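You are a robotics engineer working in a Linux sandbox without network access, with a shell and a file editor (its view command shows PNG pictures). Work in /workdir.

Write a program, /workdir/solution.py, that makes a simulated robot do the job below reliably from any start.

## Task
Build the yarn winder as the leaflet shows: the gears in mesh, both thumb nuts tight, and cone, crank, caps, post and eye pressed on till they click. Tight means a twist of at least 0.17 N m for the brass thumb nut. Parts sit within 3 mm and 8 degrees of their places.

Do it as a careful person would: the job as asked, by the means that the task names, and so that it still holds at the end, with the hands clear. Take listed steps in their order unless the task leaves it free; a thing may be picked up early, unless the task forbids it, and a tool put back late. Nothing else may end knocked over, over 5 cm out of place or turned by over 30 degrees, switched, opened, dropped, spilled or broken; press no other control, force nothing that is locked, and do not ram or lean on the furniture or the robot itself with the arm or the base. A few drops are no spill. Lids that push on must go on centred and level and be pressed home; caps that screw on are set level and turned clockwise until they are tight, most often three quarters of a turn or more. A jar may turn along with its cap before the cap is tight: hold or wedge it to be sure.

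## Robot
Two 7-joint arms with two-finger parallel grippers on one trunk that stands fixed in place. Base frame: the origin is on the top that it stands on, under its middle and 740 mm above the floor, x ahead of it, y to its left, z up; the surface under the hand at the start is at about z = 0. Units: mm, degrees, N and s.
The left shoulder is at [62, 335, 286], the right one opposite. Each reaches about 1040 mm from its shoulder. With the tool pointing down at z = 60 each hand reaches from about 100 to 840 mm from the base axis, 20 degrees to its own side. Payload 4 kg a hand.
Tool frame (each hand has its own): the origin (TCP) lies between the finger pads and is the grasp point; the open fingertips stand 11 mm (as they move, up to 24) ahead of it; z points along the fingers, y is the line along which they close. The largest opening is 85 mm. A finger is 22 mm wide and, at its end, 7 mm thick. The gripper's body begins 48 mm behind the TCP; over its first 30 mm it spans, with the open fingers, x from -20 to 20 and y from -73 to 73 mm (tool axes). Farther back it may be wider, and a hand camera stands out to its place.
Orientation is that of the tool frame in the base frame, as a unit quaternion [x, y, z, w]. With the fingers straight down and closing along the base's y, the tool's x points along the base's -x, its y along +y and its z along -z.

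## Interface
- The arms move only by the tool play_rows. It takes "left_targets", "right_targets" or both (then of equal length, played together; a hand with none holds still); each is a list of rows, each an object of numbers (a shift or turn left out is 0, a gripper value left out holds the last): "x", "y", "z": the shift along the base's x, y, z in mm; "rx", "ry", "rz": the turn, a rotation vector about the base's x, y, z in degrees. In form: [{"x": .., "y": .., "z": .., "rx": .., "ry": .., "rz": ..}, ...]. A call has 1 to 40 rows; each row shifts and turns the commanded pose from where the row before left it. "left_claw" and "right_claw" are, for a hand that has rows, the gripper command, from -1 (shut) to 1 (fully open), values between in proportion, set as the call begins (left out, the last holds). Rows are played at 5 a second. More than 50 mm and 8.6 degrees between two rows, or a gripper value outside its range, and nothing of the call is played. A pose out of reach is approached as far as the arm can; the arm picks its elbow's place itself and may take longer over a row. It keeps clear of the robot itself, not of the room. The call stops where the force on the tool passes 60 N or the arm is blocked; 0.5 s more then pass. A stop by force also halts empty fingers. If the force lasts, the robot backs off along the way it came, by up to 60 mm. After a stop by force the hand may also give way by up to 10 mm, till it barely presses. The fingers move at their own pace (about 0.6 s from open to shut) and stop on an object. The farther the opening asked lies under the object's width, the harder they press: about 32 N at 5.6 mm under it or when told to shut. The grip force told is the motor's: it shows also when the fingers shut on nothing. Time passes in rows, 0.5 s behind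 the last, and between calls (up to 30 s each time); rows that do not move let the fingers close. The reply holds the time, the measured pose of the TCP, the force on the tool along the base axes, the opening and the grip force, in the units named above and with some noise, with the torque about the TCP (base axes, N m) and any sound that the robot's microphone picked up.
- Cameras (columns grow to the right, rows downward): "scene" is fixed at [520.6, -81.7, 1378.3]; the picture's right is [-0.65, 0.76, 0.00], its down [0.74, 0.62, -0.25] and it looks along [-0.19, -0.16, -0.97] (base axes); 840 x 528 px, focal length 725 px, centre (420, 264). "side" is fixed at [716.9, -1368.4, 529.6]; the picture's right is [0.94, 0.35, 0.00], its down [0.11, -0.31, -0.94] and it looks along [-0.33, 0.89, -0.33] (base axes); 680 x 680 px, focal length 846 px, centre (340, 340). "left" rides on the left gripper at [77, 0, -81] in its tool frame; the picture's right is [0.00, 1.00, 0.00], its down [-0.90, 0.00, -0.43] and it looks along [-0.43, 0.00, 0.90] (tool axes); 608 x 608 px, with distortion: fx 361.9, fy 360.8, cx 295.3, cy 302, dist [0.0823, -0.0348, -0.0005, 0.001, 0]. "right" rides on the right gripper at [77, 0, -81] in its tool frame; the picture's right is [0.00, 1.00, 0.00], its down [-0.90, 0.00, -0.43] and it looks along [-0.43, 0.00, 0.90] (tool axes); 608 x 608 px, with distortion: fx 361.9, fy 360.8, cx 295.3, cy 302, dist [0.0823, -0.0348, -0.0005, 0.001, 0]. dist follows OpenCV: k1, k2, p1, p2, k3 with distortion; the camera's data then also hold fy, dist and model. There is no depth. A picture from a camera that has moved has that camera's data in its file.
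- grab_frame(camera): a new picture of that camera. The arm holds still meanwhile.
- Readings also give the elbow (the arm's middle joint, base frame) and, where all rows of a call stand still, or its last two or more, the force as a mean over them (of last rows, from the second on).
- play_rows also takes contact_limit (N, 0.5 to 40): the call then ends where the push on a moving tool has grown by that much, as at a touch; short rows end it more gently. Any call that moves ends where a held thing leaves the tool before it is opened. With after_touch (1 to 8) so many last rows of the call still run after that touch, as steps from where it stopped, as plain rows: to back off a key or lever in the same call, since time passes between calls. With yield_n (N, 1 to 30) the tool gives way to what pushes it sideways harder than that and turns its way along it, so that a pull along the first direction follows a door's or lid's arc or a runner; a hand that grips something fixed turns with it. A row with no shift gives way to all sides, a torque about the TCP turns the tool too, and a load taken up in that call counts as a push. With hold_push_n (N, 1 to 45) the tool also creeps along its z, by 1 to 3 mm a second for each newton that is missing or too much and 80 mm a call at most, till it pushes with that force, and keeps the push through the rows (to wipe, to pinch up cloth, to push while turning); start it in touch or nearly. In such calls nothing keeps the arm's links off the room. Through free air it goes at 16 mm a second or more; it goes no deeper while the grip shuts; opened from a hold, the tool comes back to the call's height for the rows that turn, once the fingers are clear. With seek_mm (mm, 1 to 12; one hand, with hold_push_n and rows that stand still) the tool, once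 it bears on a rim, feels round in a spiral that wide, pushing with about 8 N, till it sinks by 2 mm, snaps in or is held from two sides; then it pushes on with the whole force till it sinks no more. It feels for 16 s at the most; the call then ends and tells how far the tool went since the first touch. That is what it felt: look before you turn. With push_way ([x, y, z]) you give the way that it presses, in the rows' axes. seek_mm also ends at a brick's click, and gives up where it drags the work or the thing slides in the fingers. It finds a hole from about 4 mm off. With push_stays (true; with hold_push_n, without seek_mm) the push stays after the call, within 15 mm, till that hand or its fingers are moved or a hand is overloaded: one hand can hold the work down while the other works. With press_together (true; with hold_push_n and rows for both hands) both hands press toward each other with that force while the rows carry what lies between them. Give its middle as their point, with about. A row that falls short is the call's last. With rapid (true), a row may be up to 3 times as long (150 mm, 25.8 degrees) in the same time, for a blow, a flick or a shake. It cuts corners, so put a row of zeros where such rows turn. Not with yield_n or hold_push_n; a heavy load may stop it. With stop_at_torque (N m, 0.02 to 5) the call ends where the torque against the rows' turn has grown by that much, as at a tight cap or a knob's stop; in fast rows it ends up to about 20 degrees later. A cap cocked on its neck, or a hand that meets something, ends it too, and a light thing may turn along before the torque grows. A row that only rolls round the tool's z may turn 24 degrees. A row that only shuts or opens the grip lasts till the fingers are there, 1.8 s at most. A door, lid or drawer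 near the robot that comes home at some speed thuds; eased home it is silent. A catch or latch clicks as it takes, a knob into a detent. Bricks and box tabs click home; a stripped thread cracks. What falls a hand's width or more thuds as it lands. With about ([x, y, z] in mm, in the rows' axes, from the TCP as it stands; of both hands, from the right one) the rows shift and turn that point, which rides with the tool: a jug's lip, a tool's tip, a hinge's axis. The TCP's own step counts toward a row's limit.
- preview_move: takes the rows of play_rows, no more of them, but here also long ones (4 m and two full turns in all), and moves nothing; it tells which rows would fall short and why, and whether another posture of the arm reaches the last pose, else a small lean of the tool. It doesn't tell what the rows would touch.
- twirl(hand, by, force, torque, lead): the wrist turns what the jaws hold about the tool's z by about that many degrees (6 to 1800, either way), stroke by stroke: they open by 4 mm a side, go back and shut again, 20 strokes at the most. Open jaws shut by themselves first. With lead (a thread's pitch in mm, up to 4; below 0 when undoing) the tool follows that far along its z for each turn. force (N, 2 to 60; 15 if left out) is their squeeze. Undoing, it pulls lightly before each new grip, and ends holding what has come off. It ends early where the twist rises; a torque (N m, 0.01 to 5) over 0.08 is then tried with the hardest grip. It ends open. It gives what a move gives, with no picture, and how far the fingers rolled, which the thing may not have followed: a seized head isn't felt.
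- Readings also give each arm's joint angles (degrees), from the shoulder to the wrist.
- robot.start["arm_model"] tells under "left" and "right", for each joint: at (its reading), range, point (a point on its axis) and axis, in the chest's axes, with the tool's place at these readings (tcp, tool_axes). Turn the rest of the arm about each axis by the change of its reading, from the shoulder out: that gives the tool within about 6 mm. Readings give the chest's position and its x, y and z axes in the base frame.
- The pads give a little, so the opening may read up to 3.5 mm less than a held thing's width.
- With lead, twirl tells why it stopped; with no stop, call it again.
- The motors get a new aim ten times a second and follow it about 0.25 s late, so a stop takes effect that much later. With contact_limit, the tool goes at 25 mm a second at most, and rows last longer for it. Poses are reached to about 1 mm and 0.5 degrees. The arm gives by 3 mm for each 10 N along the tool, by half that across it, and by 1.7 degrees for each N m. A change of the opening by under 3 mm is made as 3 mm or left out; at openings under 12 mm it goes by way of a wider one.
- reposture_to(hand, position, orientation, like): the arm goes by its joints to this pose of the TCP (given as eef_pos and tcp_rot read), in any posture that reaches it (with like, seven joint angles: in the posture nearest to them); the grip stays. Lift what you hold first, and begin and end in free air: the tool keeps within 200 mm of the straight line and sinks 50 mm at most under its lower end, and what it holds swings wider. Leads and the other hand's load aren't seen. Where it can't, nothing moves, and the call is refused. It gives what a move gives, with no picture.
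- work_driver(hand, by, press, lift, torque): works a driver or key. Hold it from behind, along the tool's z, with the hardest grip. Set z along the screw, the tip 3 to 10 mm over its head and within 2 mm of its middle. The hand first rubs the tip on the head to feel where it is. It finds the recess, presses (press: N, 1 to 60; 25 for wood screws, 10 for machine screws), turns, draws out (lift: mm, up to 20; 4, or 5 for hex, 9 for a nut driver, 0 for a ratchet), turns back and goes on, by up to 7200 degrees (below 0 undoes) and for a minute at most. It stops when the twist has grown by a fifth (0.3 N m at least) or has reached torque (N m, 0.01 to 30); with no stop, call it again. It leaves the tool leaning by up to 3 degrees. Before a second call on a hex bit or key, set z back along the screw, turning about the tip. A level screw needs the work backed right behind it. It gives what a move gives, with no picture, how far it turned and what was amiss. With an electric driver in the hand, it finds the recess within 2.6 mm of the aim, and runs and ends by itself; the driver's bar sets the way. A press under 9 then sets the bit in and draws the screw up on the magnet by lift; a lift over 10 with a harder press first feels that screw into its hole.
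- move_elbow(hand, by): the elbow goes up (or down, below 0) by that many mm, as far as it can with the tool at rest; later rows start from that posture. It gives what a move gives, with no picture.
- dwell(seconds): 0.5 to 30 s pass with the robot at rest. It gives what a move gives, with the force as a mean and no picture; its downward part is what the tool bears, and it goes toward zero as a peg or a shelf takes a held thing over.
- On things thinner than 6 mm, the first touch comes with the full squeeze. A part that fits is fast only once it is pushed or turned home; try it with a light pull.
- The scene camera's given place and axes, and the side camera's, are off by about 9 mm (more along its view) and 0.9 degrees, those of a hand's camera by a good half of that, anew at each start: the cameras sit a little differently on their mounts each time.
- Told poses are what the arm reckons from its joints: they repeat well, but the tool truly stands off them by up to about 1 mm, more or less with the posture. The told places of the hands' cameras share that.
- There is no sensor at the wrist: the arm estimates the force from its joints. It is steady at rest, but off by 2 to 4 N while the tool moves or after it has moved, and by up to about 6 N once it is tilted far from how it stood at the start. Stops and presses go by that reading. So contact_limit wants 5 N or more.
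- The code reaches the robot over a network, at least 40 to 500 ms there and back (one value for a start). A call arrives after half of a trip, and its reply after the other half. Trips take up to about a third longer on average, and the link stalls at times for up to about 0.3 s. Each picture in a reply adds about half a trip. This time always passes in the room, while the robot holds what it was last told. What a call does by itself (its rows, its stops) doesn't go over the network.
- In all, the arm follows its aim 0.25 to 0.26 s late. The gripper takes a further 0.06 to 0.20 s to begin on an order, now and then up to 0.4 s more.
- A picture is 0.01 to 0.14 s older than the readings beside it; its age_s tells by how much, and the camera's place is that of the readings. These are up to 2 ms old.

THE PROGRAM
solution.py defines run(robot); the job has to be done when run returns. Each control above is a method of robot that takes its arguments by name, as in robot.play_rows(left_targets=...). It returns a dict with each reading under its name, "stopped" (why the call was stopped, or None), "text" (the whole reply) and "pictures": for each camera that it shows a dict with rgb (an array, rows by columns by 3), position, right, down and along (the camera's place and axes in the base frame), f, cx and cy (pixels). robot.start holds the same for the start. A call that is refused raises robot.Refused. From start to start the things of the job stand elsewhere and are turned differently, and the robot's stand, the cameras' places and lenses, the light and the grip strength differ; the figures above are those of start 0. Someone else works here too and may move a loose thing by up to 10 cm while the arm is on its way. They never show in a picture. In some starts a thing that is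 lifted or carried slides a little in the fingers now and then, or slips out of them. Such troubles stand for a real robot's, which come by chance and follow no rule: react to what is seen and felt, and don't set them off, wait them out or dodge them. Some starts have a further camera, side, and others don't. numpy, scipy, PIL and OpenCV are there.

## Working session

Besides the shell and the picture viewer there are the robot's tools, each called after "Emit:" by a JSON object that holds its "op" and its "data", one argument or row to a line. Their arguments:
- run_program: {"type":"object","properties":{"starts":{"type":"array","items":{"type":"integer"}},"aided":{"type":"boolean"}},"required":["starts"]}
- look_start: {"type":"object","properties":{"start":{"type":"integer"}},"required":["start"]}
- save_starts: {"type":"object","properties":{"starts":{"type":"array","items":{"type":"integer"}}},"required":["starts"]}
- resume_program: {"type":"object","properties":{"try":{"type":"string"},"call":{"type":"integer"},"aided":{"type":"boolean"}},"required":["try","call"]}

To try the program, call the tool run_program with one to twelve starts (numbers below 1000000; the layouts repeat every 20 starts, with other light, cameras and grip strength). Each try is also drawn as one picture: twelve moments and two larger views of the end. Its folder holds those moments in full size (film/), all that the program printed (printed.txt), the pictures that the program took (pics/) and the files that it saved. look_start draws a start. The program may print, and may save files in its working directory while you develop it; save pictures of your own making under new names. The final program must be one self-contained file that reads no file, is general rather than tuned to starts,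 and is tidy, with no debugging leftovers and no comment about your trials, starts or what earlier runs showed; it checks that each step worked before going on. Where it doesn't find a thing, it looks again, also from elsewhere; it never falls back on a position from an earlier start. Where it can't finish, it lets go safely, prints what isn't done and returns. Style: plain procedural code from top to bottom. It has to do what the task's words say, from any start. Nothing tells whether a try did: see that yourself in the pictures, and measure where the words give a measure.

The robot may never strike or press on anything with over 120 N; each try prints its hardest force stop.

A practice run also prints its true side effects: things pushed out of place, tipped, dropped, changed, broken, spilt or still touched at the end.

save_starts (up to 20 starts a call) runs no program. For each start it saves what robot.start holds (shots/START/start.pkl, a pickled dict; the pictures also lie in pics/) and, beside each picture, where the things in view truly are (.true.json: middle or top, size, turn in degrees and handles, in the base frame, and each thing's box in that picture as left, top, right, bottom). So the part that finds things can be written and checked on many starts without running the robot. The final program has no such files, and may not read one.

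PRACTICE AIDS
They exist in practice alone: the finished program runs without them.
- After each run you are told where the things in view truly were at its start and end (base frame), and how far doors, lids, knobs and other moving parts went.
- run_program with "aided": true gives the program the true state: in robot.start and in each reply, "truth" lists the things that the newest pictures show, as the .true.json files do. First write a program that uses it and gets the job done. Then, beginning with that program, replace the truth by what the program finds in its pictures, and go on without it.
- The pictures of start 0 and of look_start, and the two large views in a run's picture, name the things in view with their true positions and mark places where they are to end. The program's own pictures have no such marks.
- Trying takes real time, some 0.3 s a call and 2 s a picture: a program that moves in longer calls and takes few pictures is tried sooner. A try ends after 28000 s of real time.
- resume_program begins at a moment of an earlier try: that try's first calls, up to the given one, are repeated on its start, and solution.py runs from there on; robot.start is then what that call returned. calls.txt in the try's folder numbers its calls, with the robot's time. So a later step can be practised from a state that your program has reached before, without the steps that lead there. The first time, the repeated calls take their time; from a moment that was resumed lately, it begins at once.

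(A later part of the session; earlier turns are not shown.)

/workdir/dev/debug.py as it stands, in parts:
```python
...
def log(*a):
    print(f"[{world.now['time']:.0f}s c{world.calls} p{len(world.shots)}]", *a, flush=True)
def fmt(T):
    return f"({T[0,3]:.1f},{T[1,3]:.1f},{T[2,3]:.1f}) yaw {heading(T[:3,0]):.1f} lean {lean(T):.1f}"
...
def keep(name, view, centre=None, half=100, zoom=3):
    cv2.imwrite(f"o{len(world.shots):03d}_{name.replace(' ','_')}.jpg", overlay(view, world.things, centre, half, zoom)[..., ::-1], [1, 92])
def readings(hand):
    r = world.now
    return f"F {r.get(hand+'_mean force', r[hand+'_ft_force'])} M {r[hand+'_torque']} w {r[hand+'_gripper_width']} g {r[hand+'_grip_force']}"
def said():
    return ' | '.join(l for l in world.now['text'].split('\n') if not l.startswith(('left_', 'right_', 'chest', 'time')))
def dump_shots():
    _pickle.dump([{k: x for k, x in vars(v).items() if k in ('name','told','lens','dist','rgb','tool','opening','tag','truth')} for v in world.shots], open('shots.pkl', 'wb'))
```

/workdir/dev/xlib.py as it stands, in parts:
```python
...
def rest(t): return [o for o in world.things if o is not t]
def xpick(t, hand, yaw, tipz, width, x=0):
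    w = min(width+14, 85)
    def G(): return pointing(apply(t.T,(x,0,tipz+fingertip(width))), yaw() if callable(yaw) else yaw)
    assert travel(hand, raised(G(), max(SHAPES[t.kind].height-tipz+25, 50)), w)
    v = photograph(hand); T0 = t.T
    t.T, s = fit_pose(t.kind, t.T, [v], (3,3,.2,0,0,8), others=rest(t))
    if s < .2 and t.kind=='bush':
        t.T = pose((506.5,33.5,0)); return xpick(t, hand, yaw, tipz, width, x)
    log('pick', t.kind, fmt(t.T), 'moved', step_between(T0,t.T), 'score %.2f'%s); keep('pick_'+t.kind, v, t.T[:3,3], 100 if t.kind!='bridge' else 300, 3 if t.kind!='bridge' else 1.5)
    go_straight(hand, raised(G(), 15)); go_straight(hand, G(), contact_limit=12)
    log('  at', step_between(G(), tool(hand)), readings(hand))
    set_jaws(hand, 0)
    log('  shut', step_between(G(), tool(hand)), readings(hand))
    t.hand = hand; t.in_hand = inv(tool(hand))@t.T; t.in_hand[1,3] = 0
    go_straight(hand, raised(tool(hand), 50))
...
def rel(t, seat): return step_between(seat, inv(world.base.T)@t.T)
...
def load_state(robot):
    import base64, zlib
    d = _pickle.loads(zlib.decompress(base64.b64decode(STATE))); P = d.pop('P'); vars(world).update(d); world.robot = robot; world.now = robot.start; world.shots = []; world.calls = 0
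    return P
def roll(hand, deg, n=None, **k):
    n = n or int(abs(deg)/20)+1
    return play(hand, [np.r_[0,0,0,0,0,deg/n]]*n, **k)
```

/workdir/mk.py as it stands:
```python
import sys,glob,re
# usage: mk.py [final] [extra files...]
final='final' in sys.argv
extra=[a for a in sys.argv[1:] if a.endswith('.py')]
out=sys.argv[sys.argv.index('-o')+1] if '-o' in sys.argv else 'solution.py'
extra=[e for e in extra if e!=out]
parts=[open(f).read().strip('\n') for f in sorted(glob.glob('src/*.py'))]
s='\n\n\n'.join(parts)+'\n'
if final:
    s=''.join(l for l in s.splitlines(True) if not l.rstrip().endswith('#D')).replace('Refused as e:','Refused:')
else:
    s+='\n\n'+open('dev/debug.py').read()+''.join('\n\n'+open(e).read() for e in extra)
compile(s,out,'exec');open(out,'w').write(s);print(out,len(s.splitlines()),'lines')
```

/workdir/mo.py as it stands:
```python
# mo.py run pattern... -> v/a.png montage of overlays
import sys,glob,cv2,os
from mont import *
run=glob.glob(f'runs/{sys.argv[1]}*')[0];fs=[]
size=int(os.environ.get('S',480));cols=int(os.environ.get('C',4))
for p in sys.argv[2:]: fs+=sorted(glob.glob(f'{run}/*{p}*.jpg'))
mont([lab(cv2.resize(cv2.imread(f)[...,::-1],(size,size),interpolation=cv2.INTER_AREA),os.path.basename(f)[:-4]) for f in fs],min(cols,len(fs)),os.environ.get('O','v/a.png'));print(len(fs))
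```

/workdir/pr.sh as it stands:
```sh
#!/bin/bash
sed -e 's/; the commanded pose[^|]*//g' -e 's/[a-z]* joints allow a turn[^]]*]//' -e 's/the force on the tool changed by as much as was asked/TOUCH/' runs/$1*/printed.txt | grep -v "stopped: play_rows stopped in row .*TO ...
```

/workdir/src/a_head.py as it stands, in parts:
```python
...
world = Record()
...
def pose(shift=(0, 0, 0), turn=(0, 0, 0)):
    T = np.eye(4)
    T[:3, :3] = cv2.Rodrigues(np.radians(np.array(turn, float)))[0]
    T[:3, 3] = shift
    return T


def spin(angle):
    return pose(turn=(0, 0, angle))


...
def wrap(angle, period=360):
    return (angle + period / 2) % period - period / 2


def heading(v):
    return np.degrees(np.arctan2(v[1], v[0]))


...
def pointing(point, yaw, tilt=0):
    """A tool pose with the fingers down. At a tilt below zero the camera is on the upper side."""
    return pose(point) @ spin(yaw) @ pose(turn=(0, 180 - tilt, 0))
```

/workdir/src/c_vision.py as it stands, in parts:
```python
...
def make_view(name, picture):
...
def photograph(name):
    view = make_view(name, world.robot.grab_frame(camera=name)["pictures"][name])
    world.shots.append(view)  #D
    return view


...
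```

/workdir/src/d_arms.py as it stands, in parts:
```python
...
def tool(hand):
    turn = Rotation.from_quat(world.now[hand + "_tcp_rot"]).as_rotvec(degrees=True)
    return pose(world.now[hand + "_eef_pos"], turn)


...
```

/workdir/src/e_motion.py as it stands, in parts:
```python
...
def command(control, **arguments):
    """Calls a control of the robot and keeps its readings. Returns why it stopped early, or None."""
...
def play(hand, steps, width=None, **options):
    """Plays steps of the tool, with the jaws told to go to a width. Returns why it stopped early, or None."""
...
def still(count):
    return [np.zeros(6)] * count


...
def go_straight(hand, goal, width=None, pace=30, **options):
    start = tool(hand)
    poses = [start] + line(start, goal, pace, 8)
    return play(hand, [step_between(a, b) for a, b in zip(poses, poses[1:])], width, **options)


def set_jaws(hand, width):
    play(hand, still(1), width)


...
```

```bash
cd /workdir; python3 - <<'EOF'
s=open('src/c_vision.py').read()
s=s.replace('''    view = make_view(name, world.robot.grab_frame(camera=name)["pictures"][name])
    world.shots.append(view)  #D
''','''    reply = world.robot.grab_frame(camera=name)
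    view = make_view(name, reply["pictures"][name])
    note_shot(view, reply)  #D
''')
open('src/c_vision.py','w').write(s)
s=open('dev/debug.py').read()
s+='''LIMIT = [260, 2500]
def note_shot(view, reply):
    view.truth = reply.get('truth'); world.shots.append(view)
    if len(world.shots) > LIMIT[0] or world.calls > LIMIT[1]: raise KeyboardInterrupt('dev budget')
'''
open('dev/debug.py','w').write(s)
s=open('dev/xlib.py').read()
s=s.replace("""    if s < .2 and t.kind=='bush':
        t.T = pose((506.5,33.5,0)); return xpick(t, hand, yaw, tipz, width, x)
""","""    if s < .3 and not again:
        tr = (v.truth or []) + (photograph('scene').truth or [])
        c = [e for e in tr if t.kind in e['name'] and e['foot_top_z'][0] < 13 and all(norm(o.T[:2,3]-e['centre'][:2])>12 for o in rest(t))]
        e = min(c, key=lambda e: norm(t.T[:2,3]-e['centre'][:2])); log('MOVED', e)
        t.T = pose((*e['centre'][:2], T0[2,3]))@spin(e['yaw']); return xpick(t, hand, yaw, tipz, width, x, True)
""").replace("tipz, width, x=0):","tipz, width, x=0, again=False):")
open('dev/xlib.py','w').write(s)
EOF
python3 mk.py dev/xlib.py dev/exp1.py
```

```text
solution.py 873 lines
```

Emit:
{"op": "run_program", "data": {
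  "starts": [3],
  "aided": true
}}

```text
start 3: the program ran to its end; ended at 323 s after 185 calls; force stops 0; side effects: wd nut1 is still touched; picture: runs/010_start3/film.png
truly, at the start (base frame, mm): brass bush middle [447.0, 6.0, 14.0], turned 105.0 degrees; brass bush middle [332.0, 182.0, 14.0], turned 28.0 degrees; brass bush middle [222.0, 84.0, 14.0], turned -12.0 degrees; blue pinion middle [464.0, 102.0, 33.0], turned 129.0 degrees; white double gear middle [157.0, 109.0, 19.0], turned 161.0 degrees; green drive gear middle [346.0, -354.0, 33.0], turned -4.0 degrees; black spacer middle [175.0, -10.0, 16.0], turned -176.0 degrees; black spacer middle [339.0, -452.0, 16.0], turned -48.0 degrees; grey bridge plate middle [486.0, -115.0, 16.0], turned -90.0 degrees; white crank grip middle [202.0, -174.0, 12.0], turned -114.0 degrees; blue platter middle [410.0, 222.0, 14.0], turned -130.0 degrees; brass thumb nut middle [501.0, -447.0, 7.0], turned -179.0 degrees; brass thumb nut middle [437.0, -289.0, 7.0], turned 140.0 degrees; purple crank middle [600.0, -381.0, 12.0], turned -45.0 degrees; black end cap middle [431.0, -447.0, 7.0], turned 44.0 degrees; white yarn cone middle [575.0, 181.0, 17.0], turned -178.0 degrees
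truly, at the end (base frame, mm): brass bush middle [370.0, -73.0, 28.0], turned 104.0 degrees; brass bush middle [370.0, -112.0, 28.0], turned 30.0 degrees; brass bush middle [370.0, -154.0, 28.0], turned -12.0 degrees; blue pinion middle [370.0, -73.0, 50.0], turned 90.0 degrees; white double gear middle [370.0, -112.0, 36.0], turned 91.0 degrees; green drive gear middle [370.0, -154.0, 50.0], turned 90.0 degrees; black spacer middle [370.0, -43.0, 30.0], turned -86.0 degrees; black spacer middle [370.0, -197.0, 30.0], turned -138.0 degrees; grey bridge plate middle [370.0, -119.0, 50.0], turned -90.0 degrees; white crank grip middle [202.0, -174.0, 12.0], turned -114.0 degrees; blue platter middle [410.0, 222.0, 14.0], turned -130.0 degrees; brass thumb nut middle [501.0, -447.0, 7.0], turned -179.0 degrees; brass thumb nut middle [369.0, -197.0, 65.0], turned -141.0 degrees; purple crank middle [600.0, -381.0, 12.0], turned -45.0 degrees; black end cap middle [431.0, -447.0, 7.0], turned 44.0 degrees; white yarn cone middle [575.0, 181.0, 17.0], turned -178.0 degrees
s c137 p24]   turn [  1.99  -1.51   2.42  -0.1    0.08 -36.85] F [-2.8, 0.6, 2.9] M [0.11, 0.03, -0.04] w 24.4 g 32.4 right joints allow a turn about the tool's z of: [100.0, -360.0]
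[278s c140 p24]   regrip [ 1.38 -0.09  1.93 -0.15  0.06 38.74] F [-0.19, 0.76, 0.27] M [-0.22, -0.21, -0.03] w 24.8 g 32.5 right joints allow a turn about the tool's z of: [170.0, -330.0]
[283s c141 p24]   turn [  1.9   -1.41   1.42  -0.1    0.08 -37.1 ] F [-2.1, 0.6, 3.1] M [0.0, 0.17, 0.07] w 24.8 g 33.0 right joints allow a turn about the tool's z of: [90.0, -360.0]
[288s c144 p24]   regrip [ 1.33  0.03  1.53 -0.06  0.14 38.84] F [0.69, -0.13, -0.37] M [-0.08, -0.07, -0.12] w 24.8 g 32.7 right joints allow a turn about the tool's z of: [170.0, -330.0]
[292s c145 p24]    stopped: play_rows stopped in row 6 (right hand): the torque grew by the amount asked; the commanded pose is now the measured one
[292s c145 p24]   turn [  1.94  -1.16   0.92  -0.12   0.1  -21.64] F [0.4, 0.8, 0.5] M [-0.1, -0.09, -0.05] w 24.8 g 32.5 right joints allow a turn about the tool's z of: [110.0, -360.0] | stopped in row 6 (right hand): the torque grew by the amount asked; the commanded pose is now the measured one
[296s c148 p24]   regrip [ 0.35 -1.13  1.73 -0.09  0.31 54.11] F [1.78, 1.35, -1.08] M [0.24, -0.22, -0.1] w 24.4 g 32.5 right joints allow a turn about the tool's z of: [190.0, -320.0]
[301s c149 p24]   turn [  0.96  -0.65   1.23  -0.12   0.26 -21.64] F [0.4, 3.0, 4.5] M [-0.15, -0.07, 0.09] w 24.4 g 32.8 right joints allow a turn about the tool's z of: [110.0, -360.0]
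[305s c152 p24]   regrip [ 0.45 -1.16  0.03  0.24  0.14 54.11] F [0.96, 1.16, -1.24] M [-0.03, -0.2, -0.14] w 24.8 g 33.1 right joints allow a turn about the tool's z of: [190.0, -320.0]
[309s c153 p24]   turn [  1.03  -0.6   -0.17  -0.04   0.34 -21.64] F [0.4, 2.9, 2.0] M [-0.19, 0.04, -0.07] w 24.8 g 32.8 right joints allow a turn about the tool's z of: [110.0, -360.0]
[314s c156 p24]   regrip [ 0.58 -1.03 -0.97  0.07  0.14 53.97] F [1.76, 1.29, -0.63] M [-0.11, -0.21, 0.01] w 24.8 g 32.6 right joints allow a turn about the tool's z of: [190.0, -320.0]
[317s c157 p24]   turn [  0.93  -0.7   -1.27  -0.04   0.34 -21.9 ] F [-1.6, 1.7, 6.4] M [0.05, -0.12, 0.03] w 24.8 g 32.7 right joints allow a turn about the tool's z of: [110.0, -360.0]
[322s c160 p24]   regrip [ 0.6  -1.28 -2.98  0.16  0.05 54.22] F [1.35, 1.16, -1.59] M [0.13, -0.15, 0.16] w 24.4 g 33.2 right joints allow a turn about the tool's z of: [190.0, -320.0]
```

```bash
cd /workdir; ./pr.sh 010 | grep -v " at \| shut \|preview\|stopped: " | tail -62; tail -3 runs/010*/calls.txt | cut -c1-200
```

```text
[5s c2 p1] pick bush (447.8,7.3,-0.0) yaw 0.5 lean 0.0 moved [ 0.77  1.29 -0.    0.    0.    0.48] score 0.67
[14s c8 p2] align base (370.7,-102.5,-0.5) yaw -90.0 lean 0.0 0.65 in hand [-0.45 -0.38 -0.05  0.01 -0.07  0.06] 0.38
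[16s c9 p2]   hover [ 0.95 -0.34 32.6   0.07  0.3  90.08] F [-0.8, -0.5, 0.9] M [0.18, -0.29, 0.01] w 12.7 g 33.3
[18s c10 p2]   down [-0.12 -0.12  0.39  0.07 -0.34 90.08] F [-0.8, -1.7, 6.7] M [0.41, -0.04, 0.0] w 12.7 g 32.8 
[25s c14 p3] pick bush (332.8,182.6,-0.0) yaw 0.8 lean 0.0 moved [ 0.81  0.63 -0.01  0.    0.    0.75] score 0.69
[48s c27 p4] align base (370.8,-102.4,-0.7) yaw -90.0 lean 0.0 0.68 in hand [-0.17 -0.41 -0.05  0.02  0.05  0.06] 0.39
[50s c28 p4]   hover [ 0.41  0.78 33.06 -0.16 -0.31 90.44] F [0.3, -0.8, 0.6] M [0.23, -0.05, 0.04] w 12.7 g 33.1
[52s c29 p4]   down [ 0.36 -0.27  0.96 -0.16 -0.18 90.93] F [0.5, -1.6, 2.9] M [0.4, 0.11, 0.0] w 12.7 g 32.9  | stopped in row 9 (left hand): TOUCH
[58s c33 p5] pick bush (222.5,84.8,0.0) yaw -1.0 lean 0.0 moved [ 0.5   0.79  0.01  0.    0.   -0.98] score 0.70
[68s c39 p6] align base (370.8,-102.5,-0.7) yaw -90.0 lean 0.0 0.60 in hand [-0.27 -0.52  0.01  0.05 -0.1   0.07] 0.41
[69s c40 p6]   hover [ 0.26 -0.15 32.74  0.12  0.04 88.94] F [-0.5, -0.9, 1.2] M [0.25, -0.13, 0.13] w 12.7 g 32.6
[72s c41 p6]   down [-0.14 -0.25  0.44  0.12  0.04 88.94] F [-1.3, 2.3, 5.5] M [-0.01, 0.03, 0.18] w 12.7 g 32.8 
[78s c45 p7] pick pinion (464.9,102.7,-0.0) yaw 129.0 lean 0.0 moved [ 0.89  0.71 -0.03  0.    0.   -0.05] score 0.52
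[87s c51 p8] align base (370.7,-102.1,-0.6) yaw -90.0 lean 0.0 0.83 in hand [-1.07 -0.67  0.1   0.15 -0.33  0.19] 0.50
[89s c52 p8]   hover [ 0.57  0.49 29.78  0.08 -0.18 -0.18] F [-0.3, -2.0, 1.3] M [0.33, -0.08, 0.08] w 20.0 g 32.4
[92s c53 p8]   down [-0.14 -0.51  0.59  0.07  0.3  -0.18] F [0.5, 0.3, 1.9] M [0.08, -0.09, 0.07] w 20.0 g 32.6  | stopped in row 8 (left hand): TOUCH
[95s c55 p9]   check [ 0.01 -0.45  0.62  0.    0.   -0.18] 0.5493491849589164
[99s c57 p10] pick double gear (157.2,109.8,-0.0) yaw 160.7 lean 0.0 moved [ 0.18  0.8  -0.02  0.    0.   -0.3 ] score 0.54
[110s c63 p11] align base (370.7,-102.6,-0.6) yaw -90.0 lean 0.0 0.72 in hand [-1.41 -0.91 -0.07  0.19 -0.16  0.93] 0.39
[112s c64 p11]   hover [ 0.03  0.63 30.33  0.35 -0.17 -0.34] F [0.0, -1.4, 1.0] M [0.25, -0.01, 0.02] w 20.0 g 32.8
[115s c65 p11]   down [-0.14 -0.34  1.13  0.02  0.15 -0.02] F [-1.7, -1.1, 2.0] M [0.26, -0.29, 0.06] w 20.0 g 32.5  | stopped in row 9 (left hand): TOUCH
[117s c67 p12]   check [-0.28 -0.54  1.45  0.    0.    1.02] 0.5755157067480652
[124s c69 p13] pick drive gear (346.0,-353.5,-0.1) yaw -4.2 lean 0.0 moved [ 0.03  0.46 -0.07  0.    0.   -0.15] score 0.53
[140s c77 p14] align base (370.1,-103.7,-0.5) yaw -90.0 lean 0.0 0.92 in hand [-0.16  0.18 -0.01  0.04 -0.11 -0.33] 0.49
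[142s c78 p14]   hover [-0.14  0.89 30.27  0.04 -0.03  0.02] F [-0.5, 1.5, -1.4] M [-0.3, -0.19, 0.08] w 20.0 g 32.9
[145s c79 p14]   down [-0.04 -0.21  0.57  0.04 -0.03  0.02] F [-1.2, 1.2, 1.8] M [-0.22, -0.26, 0.04] w 20.0 g 33.0  | stopped in row 9 (right hand): TOUCH
[147s c81 p15]   check [-0.07 -0.09  0.78  0.    0.   -0.11] 0.604261951241796
[153s c83 p16] pick spacer (175.4,-9.8,-0.0) yaw -2.2 lean 0.0 moved [ 0.43  0.2  -0.04  0.    0.   -2.21] score 0.78
[163s c89 p17] align base (370.2,-103.8,-0.5) yaw -90.0 lean 0.0 0.68 in hand [-0.34  0.03  0.22 -0.04 -0.34  0.02] 0.44
[165s c90 p17]   hover [  0.28   0.09  54.93   0.07   0.06 178.15] F [0.0, 2.0, 0.0] M [-0.35, -0.17, 0.04] w 16.0 g 33.0
[169s c91 p17]   down [  0.28  -0.71   0.33   0.07   0.06 178.15] F [-0.7, 0.5, 2.4] M [-0.06, -0.27, 0.08] w 16.0 g 33.1  | stopped in row 15 (right hand): TOUCH
[176s c95 p18] pick spacer (339.0,-451.5,-0.0) yaw -1.6 lean 0.0 moved [ 0.05  0.49 -0.02  0.    0.   -1.63] score 0.77
[186s c101 p19] align base (370.5,-103.7,-0.4) yaw -90.0 lean 0.0 0.74 in hand [-0.43 -0.36  0.09  0.1  -0.21 -0.03] 0.44
[188s c102 p19]   hover [ 0.86 -0.96 54.82 -0.44 -0.26 -2.17] F [-1.3, -1.5, 0.7] M [0.3, -0.22, -0.04] w 16.0 g 31.7
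[192s c103 p19]   down [ 0.96 -0.04  0.12  0.04 -0.25 -1.52] F [0.5, -0.3, 0.4] M [-0.13, 0.03, 0.13] w 16.0 g 32.8  | stopped in row 15 (right hand): TOUCH
[202s c107 p20] pick bridge (486.0,-114.5,11.5) yaw -89.9 lean 0.0 moved [-0.03  0.54 -0.45  0.    0.    0.06] score 0.92
[211s c113 p21] align base (370.3,-103.4,-0.6) yaw -90.0 lean 0.0 0.82 in hand [ 0.94  0.09  0.2  -0.06 -0.05  0.6 ] 0.76
[213s c114 p21]   hover [-0.16  0.08 39.23  0.22  0.11  0.09] F [1.3, 1.0, 0.6] M [-0.15, 0.07, 0.03] w 32.0 g 32.4
[216s c115 p21]   down [-0.5  -0.1   0.13 -0.27 -0.05  0.09] F [0.3, 0.0, 1.8] M [-0.09, 0.08, -0.03] w 32.0 g 32.7  | stopped in row 11 (right hand): TOUCH
[219s c117 p22] STATE bridge 139
[224s c119 p23] pick nut (437.5,-288.5,-0.1) yaw 1.0 lean 0.0 moved [ 0.53  0.52 -0.05  0.    0.    0.96] score 0.71
[234s c125 p24] align base (370.4,-103.5,-0.4) yaw -90.0 lean 0.0 0.88 in hand [-0.68 -0.42  0.27  0.09  0.03  0.12] 0.66
[235s c126 p24]   hover [ 0.13  0.43 15.03 -0.06  0.14 38.64] F [0.4, 1.3, 1.4] M [-0.18, -0.01, -0.04] w 24.8 g 32.6
[237s c127 p24]   down [ 0.56 -0.14  6.13 -0.23  0.14 38.64] F [1.4, 0.8, 1.5] M [-0.16, 0.1, 0.04] w 24.8 g 32.7  | stopped in row 4 (right hand): TOUCH
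[237s c127 p24] STATE nut 151
[254s c128 p24]   seek [ 0.61 -0.2   5.23  0.1   0.14 38.99] F [-0.24, -0.31, 6.04] M [-0.1, 0.06, -0.03] w 24.8 g 32.8  | the right tool went since the first touch: [0.0, 0.0, -0.8]
[258s c129 p24]   turn [  1.03  -0.26   4.93   0.15   0.33 -37.1 ] F [-3.1, 2.6, 3.2] M [0.02, -0.08, 0.09] w 24.8 g 32.8 
[263s c132 p24]   regrip [ 1.13 -0.05  4.43  0.18  0.05 39.  ] F [-0.43, 1.07, -0.42] M [-0.28, -0.48, -0.06] w 24.8 g 33.0 
[266s c133 p24]   turn [  1.4   -1.06   3.92   0.07  -0.09 -37.1 ] F [-3.7, 4.0, 4.8] M [0.01, -0.11, 0.08] w 24.8 g 32.4 
[271s c136 p24]   regrip [ 1.51 -0.    2.93  0.1   0.14 38.99] F [-0.53, 1.36, -0.86] M [0.0, -0.46, -0.01] w 24.4 g 33.1 
[274s c137 p24]   turn [  1.99  -1.51   2.42  -0.1    0.08 -36.85] F [-2.8, 0.6, 2.9] M [0.11, 0.03, -0.04] w 24.4 g 32.4 
[278s c140 p24]   regrip [ 1.38 -0.09  1.93 -0.15  0.06 38.74] F [-0.19, 0.76, 0.27] M [-0.22, -0.21, -0.03] w 24.8 g 32.5 
[283s c141 p24]   turn [  1.9   -1.41   1.42  -0.1    0.08 -37.1 ] F [-2.1, 0.6, 3.1] M [0.0, 0.17, 0.07] w 24.8 g 33.0 
[288s c144 p24]   regrip [ 1.33  0.03  1.53 -0.06  0.14 38.84] F [0.69, -0.13, -0.37] M [-0.08, -0.07, -0.12] w 24.8 g 32.7 
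[292s c145 p24]   turn [  1.94  -1.16   0.92  -0.12   0.1  -21.64] F [0.4, 0.8, 0.5] M [-0.1, -0.09, -0.05] w 24.8 g 32.5  | stopped in row 6 (right hand): the torque grew by the amount asked
[296s c148 p24]   regrip [ 0.35 -1.13  1.73 -0.09  0.31 54.11] F [1.78, 1.35, -1.08] M [0.24, -0.22, -0.1] w 24.4 g 32.5 
[301s c149 p24]   turn [  0.96  -0.65   1.23  -0.12   0.26 -21.64] F [0.4, 3.0, 4.5] M [-0.15, -0.07, 0.09] w 24.4 g 32.8 
[305s c152 p24]   regrip [ 0.45 -1.16  0.03  0.24  0.14 54.11] F [0.96, 1.16, -1.24] M [-0.03, -0.2, -0.14] w 24.8 g 33.1 
[309s c153 p24]   turn [  1.03  -0.6   -0.17  -0.04   0.34 -21.64] F [0.4, 2.9, 2.0] M [-0.19, 0.04, -0.07] w 24.8 g 32.8 
[314s c156 p24]   regrip [ 0.58 -1.03 -0.97  0.07  0.14 53.97] F [1.76, 1.29, -0.63] M [-0.11, -0.21, 0.01] w 24.8 g 32.6 
[317s c157 p24]   turn [  0.93  -0.7   -1.27  -0.04   0.34 -21.9 ] F [-1.6, 1.7, 6.4] M [0.05, -0.12, 0.03] w 24.8 g 32.7 
[322s c160 p24]   regrip [ 0.6  -1.28 -2.98  0.16  0.05 54.22] F [1.35, 1.16, -1.59] M [0.13, -0.15, 0.16] w 24.4 g 33.2 
183 320.6 s play_rows
184 322.0 s play_rows
185 322.4 s grab_frame
```

```bash
cd /workdir; cat > st.py <<'EOF'
import sys,glob,base64,zlib
f=glob.glob(f'runs/{sys.argv[1]}*/state_{sys.argv[2]}.pkl')[0]
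open('dev/state.py','w').write('STATE='+repr(base64.b64encode(zlib.compress(open(f,'rb').read())).decode())+'\n')
EOF
python3 st.py 010 nut; sed -n 148,153p runs/010*/calls.txt
cat > dev/exp2.py <<'EOF'
def run(robot):
    P = load_state(robot); h='right'; t=P['n2']; seat = pose((92,0,54))
    try:
        log('start', rel(t,seat), readings(h), list(robot.start))
        for by in (60, 120, 200, 1800, 1800):
            command('twirl', hand=h, by=by, force=15, torque=.3, lead=1); log('twirl', by, rel(t,seat), readings(h), said())
            if 'twist' in str(world.now['stopped']): break
        v = photograph(h); keep('nut', v, t.T[:3,3], 200, 2); log([e for e in v.truth if 'nut' in e['name']])
        print(world.now['text'])
    finally:
        dump_shots()
EOF
python3 mk.py dev/xlib.py dev/state.py dev/exp2.py
```

```text
148 233.6 s play_rows
149 233.9 s grab_frame
150 235.4 s play_rows
151 237.1 s play_rows
152 254.5 s play_rows
153 258.0 s play_rows
solution.py 857 lines
```

Emit:
{"op": "resume_program", "data": {
  "try": "010_start3",
  "call": 151,
  "aided": true
}}

```text
start 3: the program ran to its end; ended at 413 s after 6 calls; force stops 0; side effects: none; picture: runs/011_start3/film.png
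truly, at the start (base frame, mm): brass bush middle [447.0, 6.0, 14.0], turned 105.0 degrees; brass bush middle [332.0, 182.0, 14.0], turned 28.0 degrees; brass bush middle [222.0, 84.0, 14.0], turned -12.0 degrees; blue pinion middle [464.0, 102.0, 33.0], turned 129.0 degrees; white double gear middle [157.0, 109.0, 19.0], turned 161.0 degrees; green drive gear middle [346.0, -354.0, 33.0], turned -4.0 degrees; black spacer middle [175.0, -10.0, 16.0], turned -176.0 degrees; black spacer middle [339.0, -452.0, 16.0], turned -48.0 degrees; grey bridge plate middle [486.0, -115.0, 16.0], turned -90.0 degrees; white crank grip middle [202.0, -174.0, 12.0], turned -114.0 degrees; blue platter middle [410.0, 222.0, 14.0], turned -130.0 degrees; brass thumb nut middle [501.0, -447.0, 7.0], turned -179.0 degrees; brass thumb nut middle [437.0, -289.0, 7.0], turned 140.0 degrees; purple crank middle [600.0, -381.0, 12.0], turned -45.0 degrees; black end cap middle [431.0, -447.0, 7.0], turned 44.0 degrees; white yarn cone middle [575.0, 181.0, 17.0], turned -178.0 degrees
truly, at the end (base frame, mm): brass bush middle [370.0, -73.0, 28.0], turned 104.0 degrees; brass bush middle [370.0, -112.0, 28.0], turned 30.0 degrees; brass bush middle [370.0, -154.0, 28.0], turned -12.0 degrees; blue pinion middle [370.0, -73.0, 50.0], turned 90.0 degrees; white double gear middle [370.0, -112.0, 36.0], turned 91.0 degrees; green drive gear middle [370.0, -154.0, 50.0], turned 90.0 degrees; black spacer middle [370.0, -42.0, 30.0], turned -85.0 degrees; black spacer middle [370.0, -196.0, 30.0], turned -138.0 degrees; grey bridge plate middle [370.0, -119.0, 50.0], turned -90.0 degrees; white crank grip middle [202.0, -174.0, 12.0], turned -114.0 degrees; blue platter middle [410.0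, 222.0, 14.0], turned -130.0 degrees; brass thumb nut middle [501.0, -447.0, 7.0], turned -179.0 degrees; brass thumb nut middle [370.0, -196.0, 61.0], turned 180.0 degrees; purple crank middle [600.0, -381.0, 12.0], turned -45.0 degrees; black end cap middle [431.0, -447.0, 7.0], turned 44.0 degrees; white yarn cone middle [575.0, 181.0, 17.0], turned -178.0 degrees
[237s c0 p0] start [ 0.56 -0.14  6.13 -0.23  0.14 38.64] F [1.4, 0.8, 1.5] M [-0.16, 0.1, 0.04] w 24.8 g 33.2 ['stopped', 'text', 'time', 'left_eef_pos', 'left_tcp_rot', 'left_ft_force', 'left_torque', 'left_gripper_width', 'left_grip_force', 'left_joint angles', 'left_elbow', 'right_eef_pos', 'right_tcp_rot', 'right_ft_force', 'right_torque', 'right_gripper_width', 'right_grip_force', 'right_joint angles', 'right_elbow', "right joints allow a turn about the tool's z of", 'chest position', 'chest axes', 'stopped in row 4 (right hand)', 'truth', 'pictures', 'arm_model']
[244s c1 p0] twirl 60 [  1.04   0.4    5.83   0.04   0.1  -20.97] F [-0.16, 0.21, -0.48] M [-0.13, -0.05, -0.11] w 37.6 g 0.0 fingers rolled: 60.0 | strokes: 1
[261s c2 p0] twirl 120 [ -0.6    0.21   5.63  -0.2    0.34 -20.98] F [-1.92, 1.56, -0.22] M [-0.27, -0.36, -0.03] w 37.6 g 0.1 fingers rolled: 120.0 | strokes: 3
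[280s c3 p0] twirl 200 [  0.21   0.28   5.33  -0.09   0.24 -41.41] F [0.49, 1.56, 0.38] M [-0.21, -0.17, 0.02] w 37.6 g 0.0 fingers rolled: 200.0 | strokes: 3
[340s c4 p0] twirl 1800 [   1.52    0.49    3.13   -0.22    1.1  -111.9 ] F [1.28, -0.3, -0.92] M [-0.1, -0.01, 0.03] w 37.6 g 0.0 fingers rolled: 790.0 | strokes: 5
[413s c5 p0] twirl 1800 [   1.58    0.44    2.44    0.64    0.42 -112.71] F [0.21, -0.15, -0.38] M [0.11, 0.04, -0.01] w 37.6 g 0.0 fingers rolled: 900.0 | strokes: 6
[413s c5 p1] [{'name': 'brass thumb nut', 'centre': [501.0, -447.0, 7.0], 'size': [25.0, 25.0, 14.0], 'yaw': -179.0, 'tilt': 0, 'foot_top_z': [0.0, 14.0]}, {'name': 'brass thumb nut', 'centre': [370.0, -196.0, 61.0], 'size': [25.0, 25.0, 14.0], 'yaw': 180.0, 'tilt': 0, 'foot_top_z': [54.0, 68.0]}]
time: 412.6
left_eef_pos: [379.6, 213.9, 299.5]
left_tcp_rot: [0.985, -0.173, 0.001, 0.0]
left_ft_force: [-0.4, -2.8, 0.0]
left_mean force: [-0.34, -2.79, 0.02]
left_torque: [0.45, -0.29, 0.08]
left_gripper_width: 32.0
left_grip_force: 0.1
left_joint angles: [15.5, 5.6, -4.6, 102.2, 0.4, 72.1, -0.4]
left_elbow: [99.8, 324.1, 705.1]
right_eef_pos: [369.6, -196.1, 83.3]
right_tcp_rot: [0.205, 0.979, 0.0, 0.004]
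right_ft_force: [0.3, -0.3, -0.3]
right_mean force: [0.21, -0.15, -0.38]
right_torque: [0.11, 0.04, -0.01]
right_gripper_width: 37.6
right_grip_force: 0.0
right_joint angles: [65.8, 36.6, 60.6, 126.6, -48.1, 44.0, -176.2]
right_elbow: [171.9, -101.0, 619.9]
chest position: [0.2, 0.1, 285.8]
chest axes: [[1.0, 0.0, 0.0], [0.0, 1.0, 0.0], [0.0, 0.0, 1.0]]
fingers rolled: 900.0
strokes: 6
```

```bash
cd /workdir; tail -8 runs/011*/calls.txt
cat > dev/exp2.py <<'EOF'
def tr(name):
    v = photograph('right'); return [(e['name'][-6:], e['centre'], e['yaw']) for e in v.truth if name in e['name'] and e['centre'][2]>30]
def run(robot):
    P = load_state(robot); h='right'; t=P['n2']; seat = pose((92,0,54))
    try:
        log('start', rel(t,seat), readings(h))
        go_straight(h, pointing((369.8,-196.0,81.3), 90+38), 33); log(fmt(tool(h)), readings(h))
        for k in range(3):
            set_jaws(h, 0); log('shut', readings(h))
            for i in range(9):
                play(h, [np.r_[0,0,0,0,0,-8]]+still(2)); log('yaw %.1f'%(heading(tool(h)[:3,1])-90), readings(h), world.now.get('right_mean torque'), said())
                if i%4==0: log(tr('nut'), tr('bridge'))
            set_jaws(h, 33); log('open', readings(h), tr('nut'), tr('bridge')); go_straight(h, pointing((369.8,-196.0,81.3), 90+38))
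    finally:
        dump_shots()
EOF
python3 mk.py dev/xlib.py dev/state.py dev/exp2.py
```

```text
150 235.4 s play_rows
151 237.1 s play_rows
152 243.5 s twirl
153 261.0 s twirl
154 280.3 s twirl
155 340.5 s twirl
156 412.6 s twirl
157 412.9 s grab_frame
solution.py 861 lines
```

Emit:
{"op": "resume_program", "data": {
  "try": "011_start3",
  "call": 156,
  "aided": true
}}

```text
start 3: the program ran to its end; ended at 484 s after 61 calls; force stops 0; side effects: none; picture: runs/012_start3/film.png
truly, at the start (base frame, mm): brass bush middle [447.0, 6.0, 14.0], turned 105.0 degrees; brass bush middle [332.0, 182.0, 14.0], turned 28.0 degrees; brass bush middle [222.0, 84.0, 14.0], turned -12.0 degrees; blue pinion middle [464.0, 102.0, 33.0], turned 129.0 degrees; white double gear middle [157.0, 109.0, 19.0], turned 161.0 degrees; green drive gear middle [346.0, -354.0, 33.0], turned -4.0 degrees; black spacer middle [175.0, -10.0, 16.0], turned -176.0 degrees; black spacer middle [339.0, -452.0, 16.0], turned -48.0 degrees; grey bridge plate middle [486.0, -115.0, 16.0], turned -90.0 degrees; white crank grip middle [202.0, -174.0, 12.0], turned -114.0 degrees; blue platter middle [410.0, 222.0, 14.0], turned -130.0 degrees; brass thumb nut middle [501.0, -447.0, 7.0], turned -179.0 degrees; brass thumb nut middle [437.0, -289.0, 7.0], turned 140.0 degrees; purple crank middle [600.0, -381.0, 12.0], turned -45.0 degrees; black end cap middle [431.0, -447.0, 7.0], turned 44.0 degrees; white yarn cone middle [575.0, 181.0, 17.0], turned -178.0 degrees
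truly, at the end (base frame, mm): blue pinion middle [370.0, -73.0, 50.0], turned 90.0 degrees; white double gear middle [370.0, -112.0, 36.0], turned 91.0 degrees; green drive gear middle [370.0, -154.0, 50.0], turned 90.0 degrees; black spacer middle [370.0, -42.0, 30.0], turned -85.0 degrees; black spacer middle [370.0, -196.0, 30.0], turned -138.0 degrees; grey bridge plate middle [371.0, -119.0, 50.0], turned -90.0 degrees; white crank grip middle [202.0, -174.0, 12.0], turned -114.0 degrees; blue platter middle [410.0, 222.0, 14.0], turned -130.0 degrees; brass thumb nut middle [501.0, -447.0, 7.0], turned -179.0 degrees; brass thumb nut middle [370.0, -196.0, 61.0], turned 63.0 degrees; purple crank middle [600.0, -381.0, 12.0], turned -45.0 degrees; black end cap middle [431.0, -447.0, 7.0], turned 44.0 degrees; white yarn cone middle [575.0, 181.0, 17.0], turned -178.0 degrees; green cone cap middle [329.0, 46.0, 8.0], turned 146.0 degrees; grey guide post middle [499.0, 194.0, 51.0], turned -118.0 degrees; green yarn eye middle [169.0, -339.0, 8.0], turned 97.0 degrees
0, -360.0]
[455s c22 p12] yaw 64.1 F [-0.4, 0.66, -0.94] M [-0.25, -0.27, 0.09] w 24.8 g 32.6 None right joints allow a turn about the tool's z of: [110.0, -360.0]
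[456s c23 p12] yaw 55.9 F [0.8, 1.55, -0.09] M [-0.33, -0.29, 0.01] w 24.8 g 32.4 None right joints allow a turn about the tool's z of: [100.0, -360.0]
[456s c23 p14] [('mb nut', [370.0, -196.0, 61.0], 65.0)] [(' plate', [370.0, -119.0, 50.0], -90.0)]
[458s c24 p16] open F [-0.52, 1.38, -0.55] M [-0.16, -0.35, -0.07] w 33.5 g 0.0 [('mb nut', [370.0, -196.0, 61.0], 65.0)] [(' plate', [370.0, -119.0, 50.0], -90.0)]
[463s c26 p16] shut F [1.21, -0.51, -0.44] M [0.15, 0.15, -0.06] w 24.8 g 32.5
[465s c27 p16] yaw -239.5 F [-0.38, -0.22, 0.28] M [-0.05, -0.04, 0.09] w 24.4 g 32.6 None right joints allow a turn about the tool's z of: [160.0, -330.0]
[465s c27 p18] [('mb nut', [370.0, -196.0, 61.0], 64.0)] [(' plate', [370.0, -119.0, 50.0], -90.0)]
[467s c28 p18] yaw -247.8 F [-0.32, 0.1, 1.03] M [-0.05, -0.08, 0.21] w 24.8 g 33.2 None right joints allow a turn about the tool's z of: [150.0, -340.0]
[469s c29 p18] yaw -255.9 F [-0.02, 0.7, 0.58] M [-0.2, -0.04, -0.06] w 24.8 g 32.7 None right joints allow a turn about the tool's z of: [150.0, -350.0]
[470s c30 p18] yaw -263.5 F [1.17, 0.78, 0.3] M [-0.09, 0.24, 0.18] w 24.4 g 32.8 None right joints allow a turn about the tool's z of: [140.0, -350.0]
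[472s c31 p18] yaw 88.4 F [1.54, 0.6, -0.05] M [-0.18, 0.03, 0.14] w 24.8 g 32.8 None right joints allow a turn about the tool's z of: [130.0, -360.0]
[472s c31 p20] [('mb nut', [370.0, -196.0, 61.0], 63.0)] [(' plate', [370.0, -119.0, 50.0], -90.0)]
[474s c32 p20] yaw 80.3 F [0.56, 0.64, -0.25] M [-0.09, -0.12, 0.09] w 24.8 g 32.3 None right joints allow a turn about the tool's z of: [120.0, -360.0]
[475s c33 p20] yaw 72.5 F [-0.82, 1.62, -0.21] M [-0.33, -0.25, 0.08] w 24.4 g 32.8 None right joints allow a turn about the tool's z of: [110.0, -360.0]
[477s c34 p20] yaw 64.4 F [1.4, 0.55, 0.21] M [-0.13, -0.01, 0.15] w 24.8 g 32.7 None right joints allow a turn about the tool's z of: [110.0, -360.0]
[478s c35 p20] yaw 56.3 F [0.62, 1.79, -0.82] M [-0.23, 0.04, 0.0] w 24.8 g 32.7 None right joints allow a turn about the tool's z of: [100.0, -360.0]
[478s c35 p22] [('mb nut', [370.0, -196.0, 61.0], 63.0)] [(' plate', [371.0, -119.0, 50.0], -90.0)]
[480s c36 p24] open F [0.38, 1.99, -1.16] M [-0.31, -0.03, -0.07] w 33.5 g 0.1 [('mb nut', [370.0, -196.0, 61.0], 63.0)] [(' plate', [371.0, -119.0, 50.0], -90.0)]
```

```bash
cd /workdir; ./pr.sh 012
```

```text
[413s c0 p0] start [ 0.56 -0.14  6.13 -0.23  0.14 38.64] F [0.21, -0.15, -0.38] M [0.11, 0.04, -0.01] w 37.6 g 0.1
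[417s c1 p0] (370.2,-196.3,80.8) yaw -52.0 lean 179.5 F [1.2, -0.1, 0.4] M [0.05, 0.09, 0.14] w 33.5 g 0.0
[418s c2 p0] shut F [0.19, 0.38, -0.14] M [-0.02, 0.01, 0.01] w 24.8 g 32.8
[420s c3 p0] yaw -239.5 F [-0.06, -0.35, -0.59] M [0.07, 0.05, -0.02] w 24.8 g 33.0 None 
[420s c3 p2] [('mb nut', [370.0, -196.0, 61.0], 172.0)] [(' plate', [370.0, -119.0, 50.0], -90.0)]
[422s c4 p2] yaw -247.7 F [1.56, 0.79, 0.44] M [-0.16, 0.11, -0.03] w 24.8 g 32.5 None 
[424s c5 p2] yaw -255.7 F [0.44, 1.25, 1.32] M [-0.12, -0.01, 0.06] w 24.8 g 33.2 None 
[425s c6 p2] yaw -263.8 F [0.62, -0.05, -0.39] M [-0.03, -0.13, -0.08] w 24.8 g 33.0 None 
[427s c7 p2] yaw 88.1 F [0.62, -0.14, -1.08] M [0.18, -0.1, 0.04] w 24.8 g 32.2 None 
[427s c7 p4] [('mb nut', [370.0, -196.0, 61.0], 141.0)] [(' plate', [370.0, -119.0, 50.0], -90.0)]
[429s c8 p4] yaw 80.0 F [-0.11, 2.29, -0.87] M [-0.34, -0.06, -0.14] w 24.8 g 32.3 None 
[431s c9 p4] yaw 72.3 F [0.56, -0.54, 0.15] M [0.07, -0.11, -0.06] w 24.8 g 32.2 None 
[432s c10 p4] yaw 64.2 F [-0.3, 0.71, 1.0] M [-0.26, -0.09, -0.05] w 24.8 g 32.5 None 
[434s c11 p4] yaw 56.5 F [-0.17, 0.14, -0.16] M [-0.05, -0.01, -0.04] w 24.8 g 33.4 None 
[434s c11 p6] [('mb nut', [370.0, -196.0, 61.0], 109.0)] [(' plate', [370.0, -119.0, 50.0], -90.0)]
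[436s c12 p8] open F [0.03, 0.27, -0.5] M [-0.06, 0.0, -0.03] w 33.5 g 0.1 [('mb nut', [370.0, -196.0, 61.0], 109.0)] [(' plate', [370.0, -119.0, 50.0], -90.0)]
[441s c14 p8] shut F [-0.34, 0.44, -0.91] M [-0.19, -0.05, 0.03] w 24.8 g 32.5
[442s c15 p8] yaw -240.4 F [1.66, 0.23, -0.88] M [-0.06, 0.16, -0.14] w 24.8 g 32.5 None 
[442s c15 p10] [('mb nut', [370.0, -196.0, 61.0], 101.0)] [(' plate', [370.0, -119.0, 50.0], -90.0)]
[445s c16 p10] yaw -248.1 F [0.1, 1.69, -0.67] M [-0.19, -0.13, -0.08] w 24.8 g 32.6 None 
[446s c17 p10] yaw -256.0 F [0.63, 0.32, -0.41] M [-0.04, -0.04, 0.01] w 24.8 g 32.6 None 
[448s c18 p10] yaw -264.2 F [1.78, 0.68, -0.27] M [-0.45, 0.04, 0.01] w 24.8 g 32.9 None 
[449s c19 p10] yaw 88.1 F [1.78, 1.03, -0.3] M [-0.17, 0.13, 0.13] w 24.8 g 32.5 None 
[449s c19 p12] [('mb nut', [370.0, -196.0, 61.0], 73.0)] [(' plate', [370.0, -119.0, 50.0], -90.0)]
[452s c20 p12] yaw 79.9 F [1.65, -0.59, 1.31] M [0.1, 0.16, 0.11] w 24.4 g 32.9 None 
[453s c21 p12] yaw 72.3 F [0.3, -0.41, 0.62] M [0.03, -0.17, 0.06] w 24.8 g 33.0 None 
[455s c22 p12] yaw 64.1 F [-0.4, 0.66, -0.94] M [-0.25, -0.27, 0.09] w 24.8 g 32.6 None 
[456s c23 p12] yaw 55.9 F [0.8, 1.55, -0.09] M [-0.33, -0.29, 0.01] w 24.8 g 32.4 None 
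[456s c23 p14] [('mb nut', [370.0, -196.0, 61.0], 65.0)] [(' plate', [370.0, -119.0, 50.0], -90.0)]
[458s c24 p16] open F [-0.52, 1.38, -0.55] M [-0.16, -0.35, -0.07] w 33.5 g 0.0 [('mb nut', [370.0, -196.0, 61.0], 65.0)] [(' plate', [370.0, -119.0, 50.0], -90.0)]
[463s c26 p16] shut F [1.21, -0.51, -0.44] M [0.15, 0.15, -0.06] w 24.8 g 32.5
[465s c27 p16] yaw -239.5 F [-0.38, -0.22, 0.28] M [-0.05, -0.04, 0.09] w 24.4 g 32.6 None 
[465s c27 p18] [('mb nut', [370.0, -196.0, 61.0], 64.0)] [(' plate', [370.0, -119.0, 50.0], -90.0)]
[467s c28 p18] yaw -247.8 F [-0.32, 0.1, 1.03] M [-0.05, -0.08, 0.21] w 24.8 g 33.2 None 
[469s c29 p18] yaw -255.9 F [-0.02, 0.7, 0.58] M [-0.2, -0.04, -0.06] w 24.8 g 32.7 None 
[470s c30 p18] yaw -263.5 F [1.17, 0.78, 0.3] M [-0.09, 0.24, 0.18] w 24.4 g 32.8 None 
[472s c31 p18] yaw 88.4 F [1.54, 0.6, -0.05] M [-0.18, 0.03, 0.14] w 24.8 g 32.8 None 
[472s c31 p20] [('mb nut', [370.0, -196.0, 61.0], 63.0)] [(' plate', [370.0, -119.0, 50.0], -90.0)]
[474s c32 p20] yaw 80.3 F [0.56, 0.64, -0.25] M [-0.09, -0.12, 0.09] w 24.8 g 32.3 None 
[475s c33 p20] yaw 72.5 F [-0.82, 1.62, -0.21] M [-0.33, -0.25, 0.08] w 24.4 g 32.8 None 
[477s c34 p20] yaw 64.4 F [1.4, 0.55, 0.21] M [-0.13, -0.01, 0.15] w 24.8 g 32.7 None 
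[478s c35 p20] yaw 56.3 F [0.62, 1.79, -0.82] M [-0.23, 0.04, 0.0] w 24.8 g 32.7 None 
[478s c35 p22] [('mb nut', [370.0, -196.0, 61.0], 63.0)] [(' plate', [371.0, -119.0, 50.0], -90.0)]
[480s c36 p24] open F [0.38, 1.99, -1.16] M [-0.31, -0.03, -0.07] w 33.5 g 0.1 [('mb nut', [370.0, -196.0, 61.0], 63.0)] [(' plate', [371.0, -119.0, 50.0], -90.0)]
```

```bash
cd /workdir; cat > dev/exp2.py <<'EOF'
def tr(name='nut'):
    v = photograph('right'); return [(e['centre'], e['yaw']) for e in v.truth if name in e['name'] and e['centre'][2]>30]
def run(robot):
    P = load_state(robot); h='right'; t=P['n2']; seat = pose((92,0,54))
    home = pointing((369.8,-196.0,81.3), 90+38)
    try:
        go_straight(h, home, 33)
        for tq in (.2,.2,.3):
            command('twirl', hand=h, by=360, force=15, torque=tq, lead=1); log('twirl', tq, readings(h), said(), tr())
            go_straight(h, home, 33)
        for n in (4, 15):
          for tq in (.15,.2,.25,.3,.4,.5):
            set_jaws(h, 0); m0=world.now[h+'_torque'][2]
            roll(h, -72, n, stop_at_torque=tq); log(n, tq, m0, 'turned %.1f'%wrap(128-heading(tool(h)[:3,1])+90), readings(h), said()[-120:])
            set_jaws(h, 33); go_straight(h, home)
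          log(tr())
    finally:
        dump_shots()
EOF
python3 mk.py dev/xlib.py dev/state.py dev/exp2.py
```

```text
solution.py 864 lines
```

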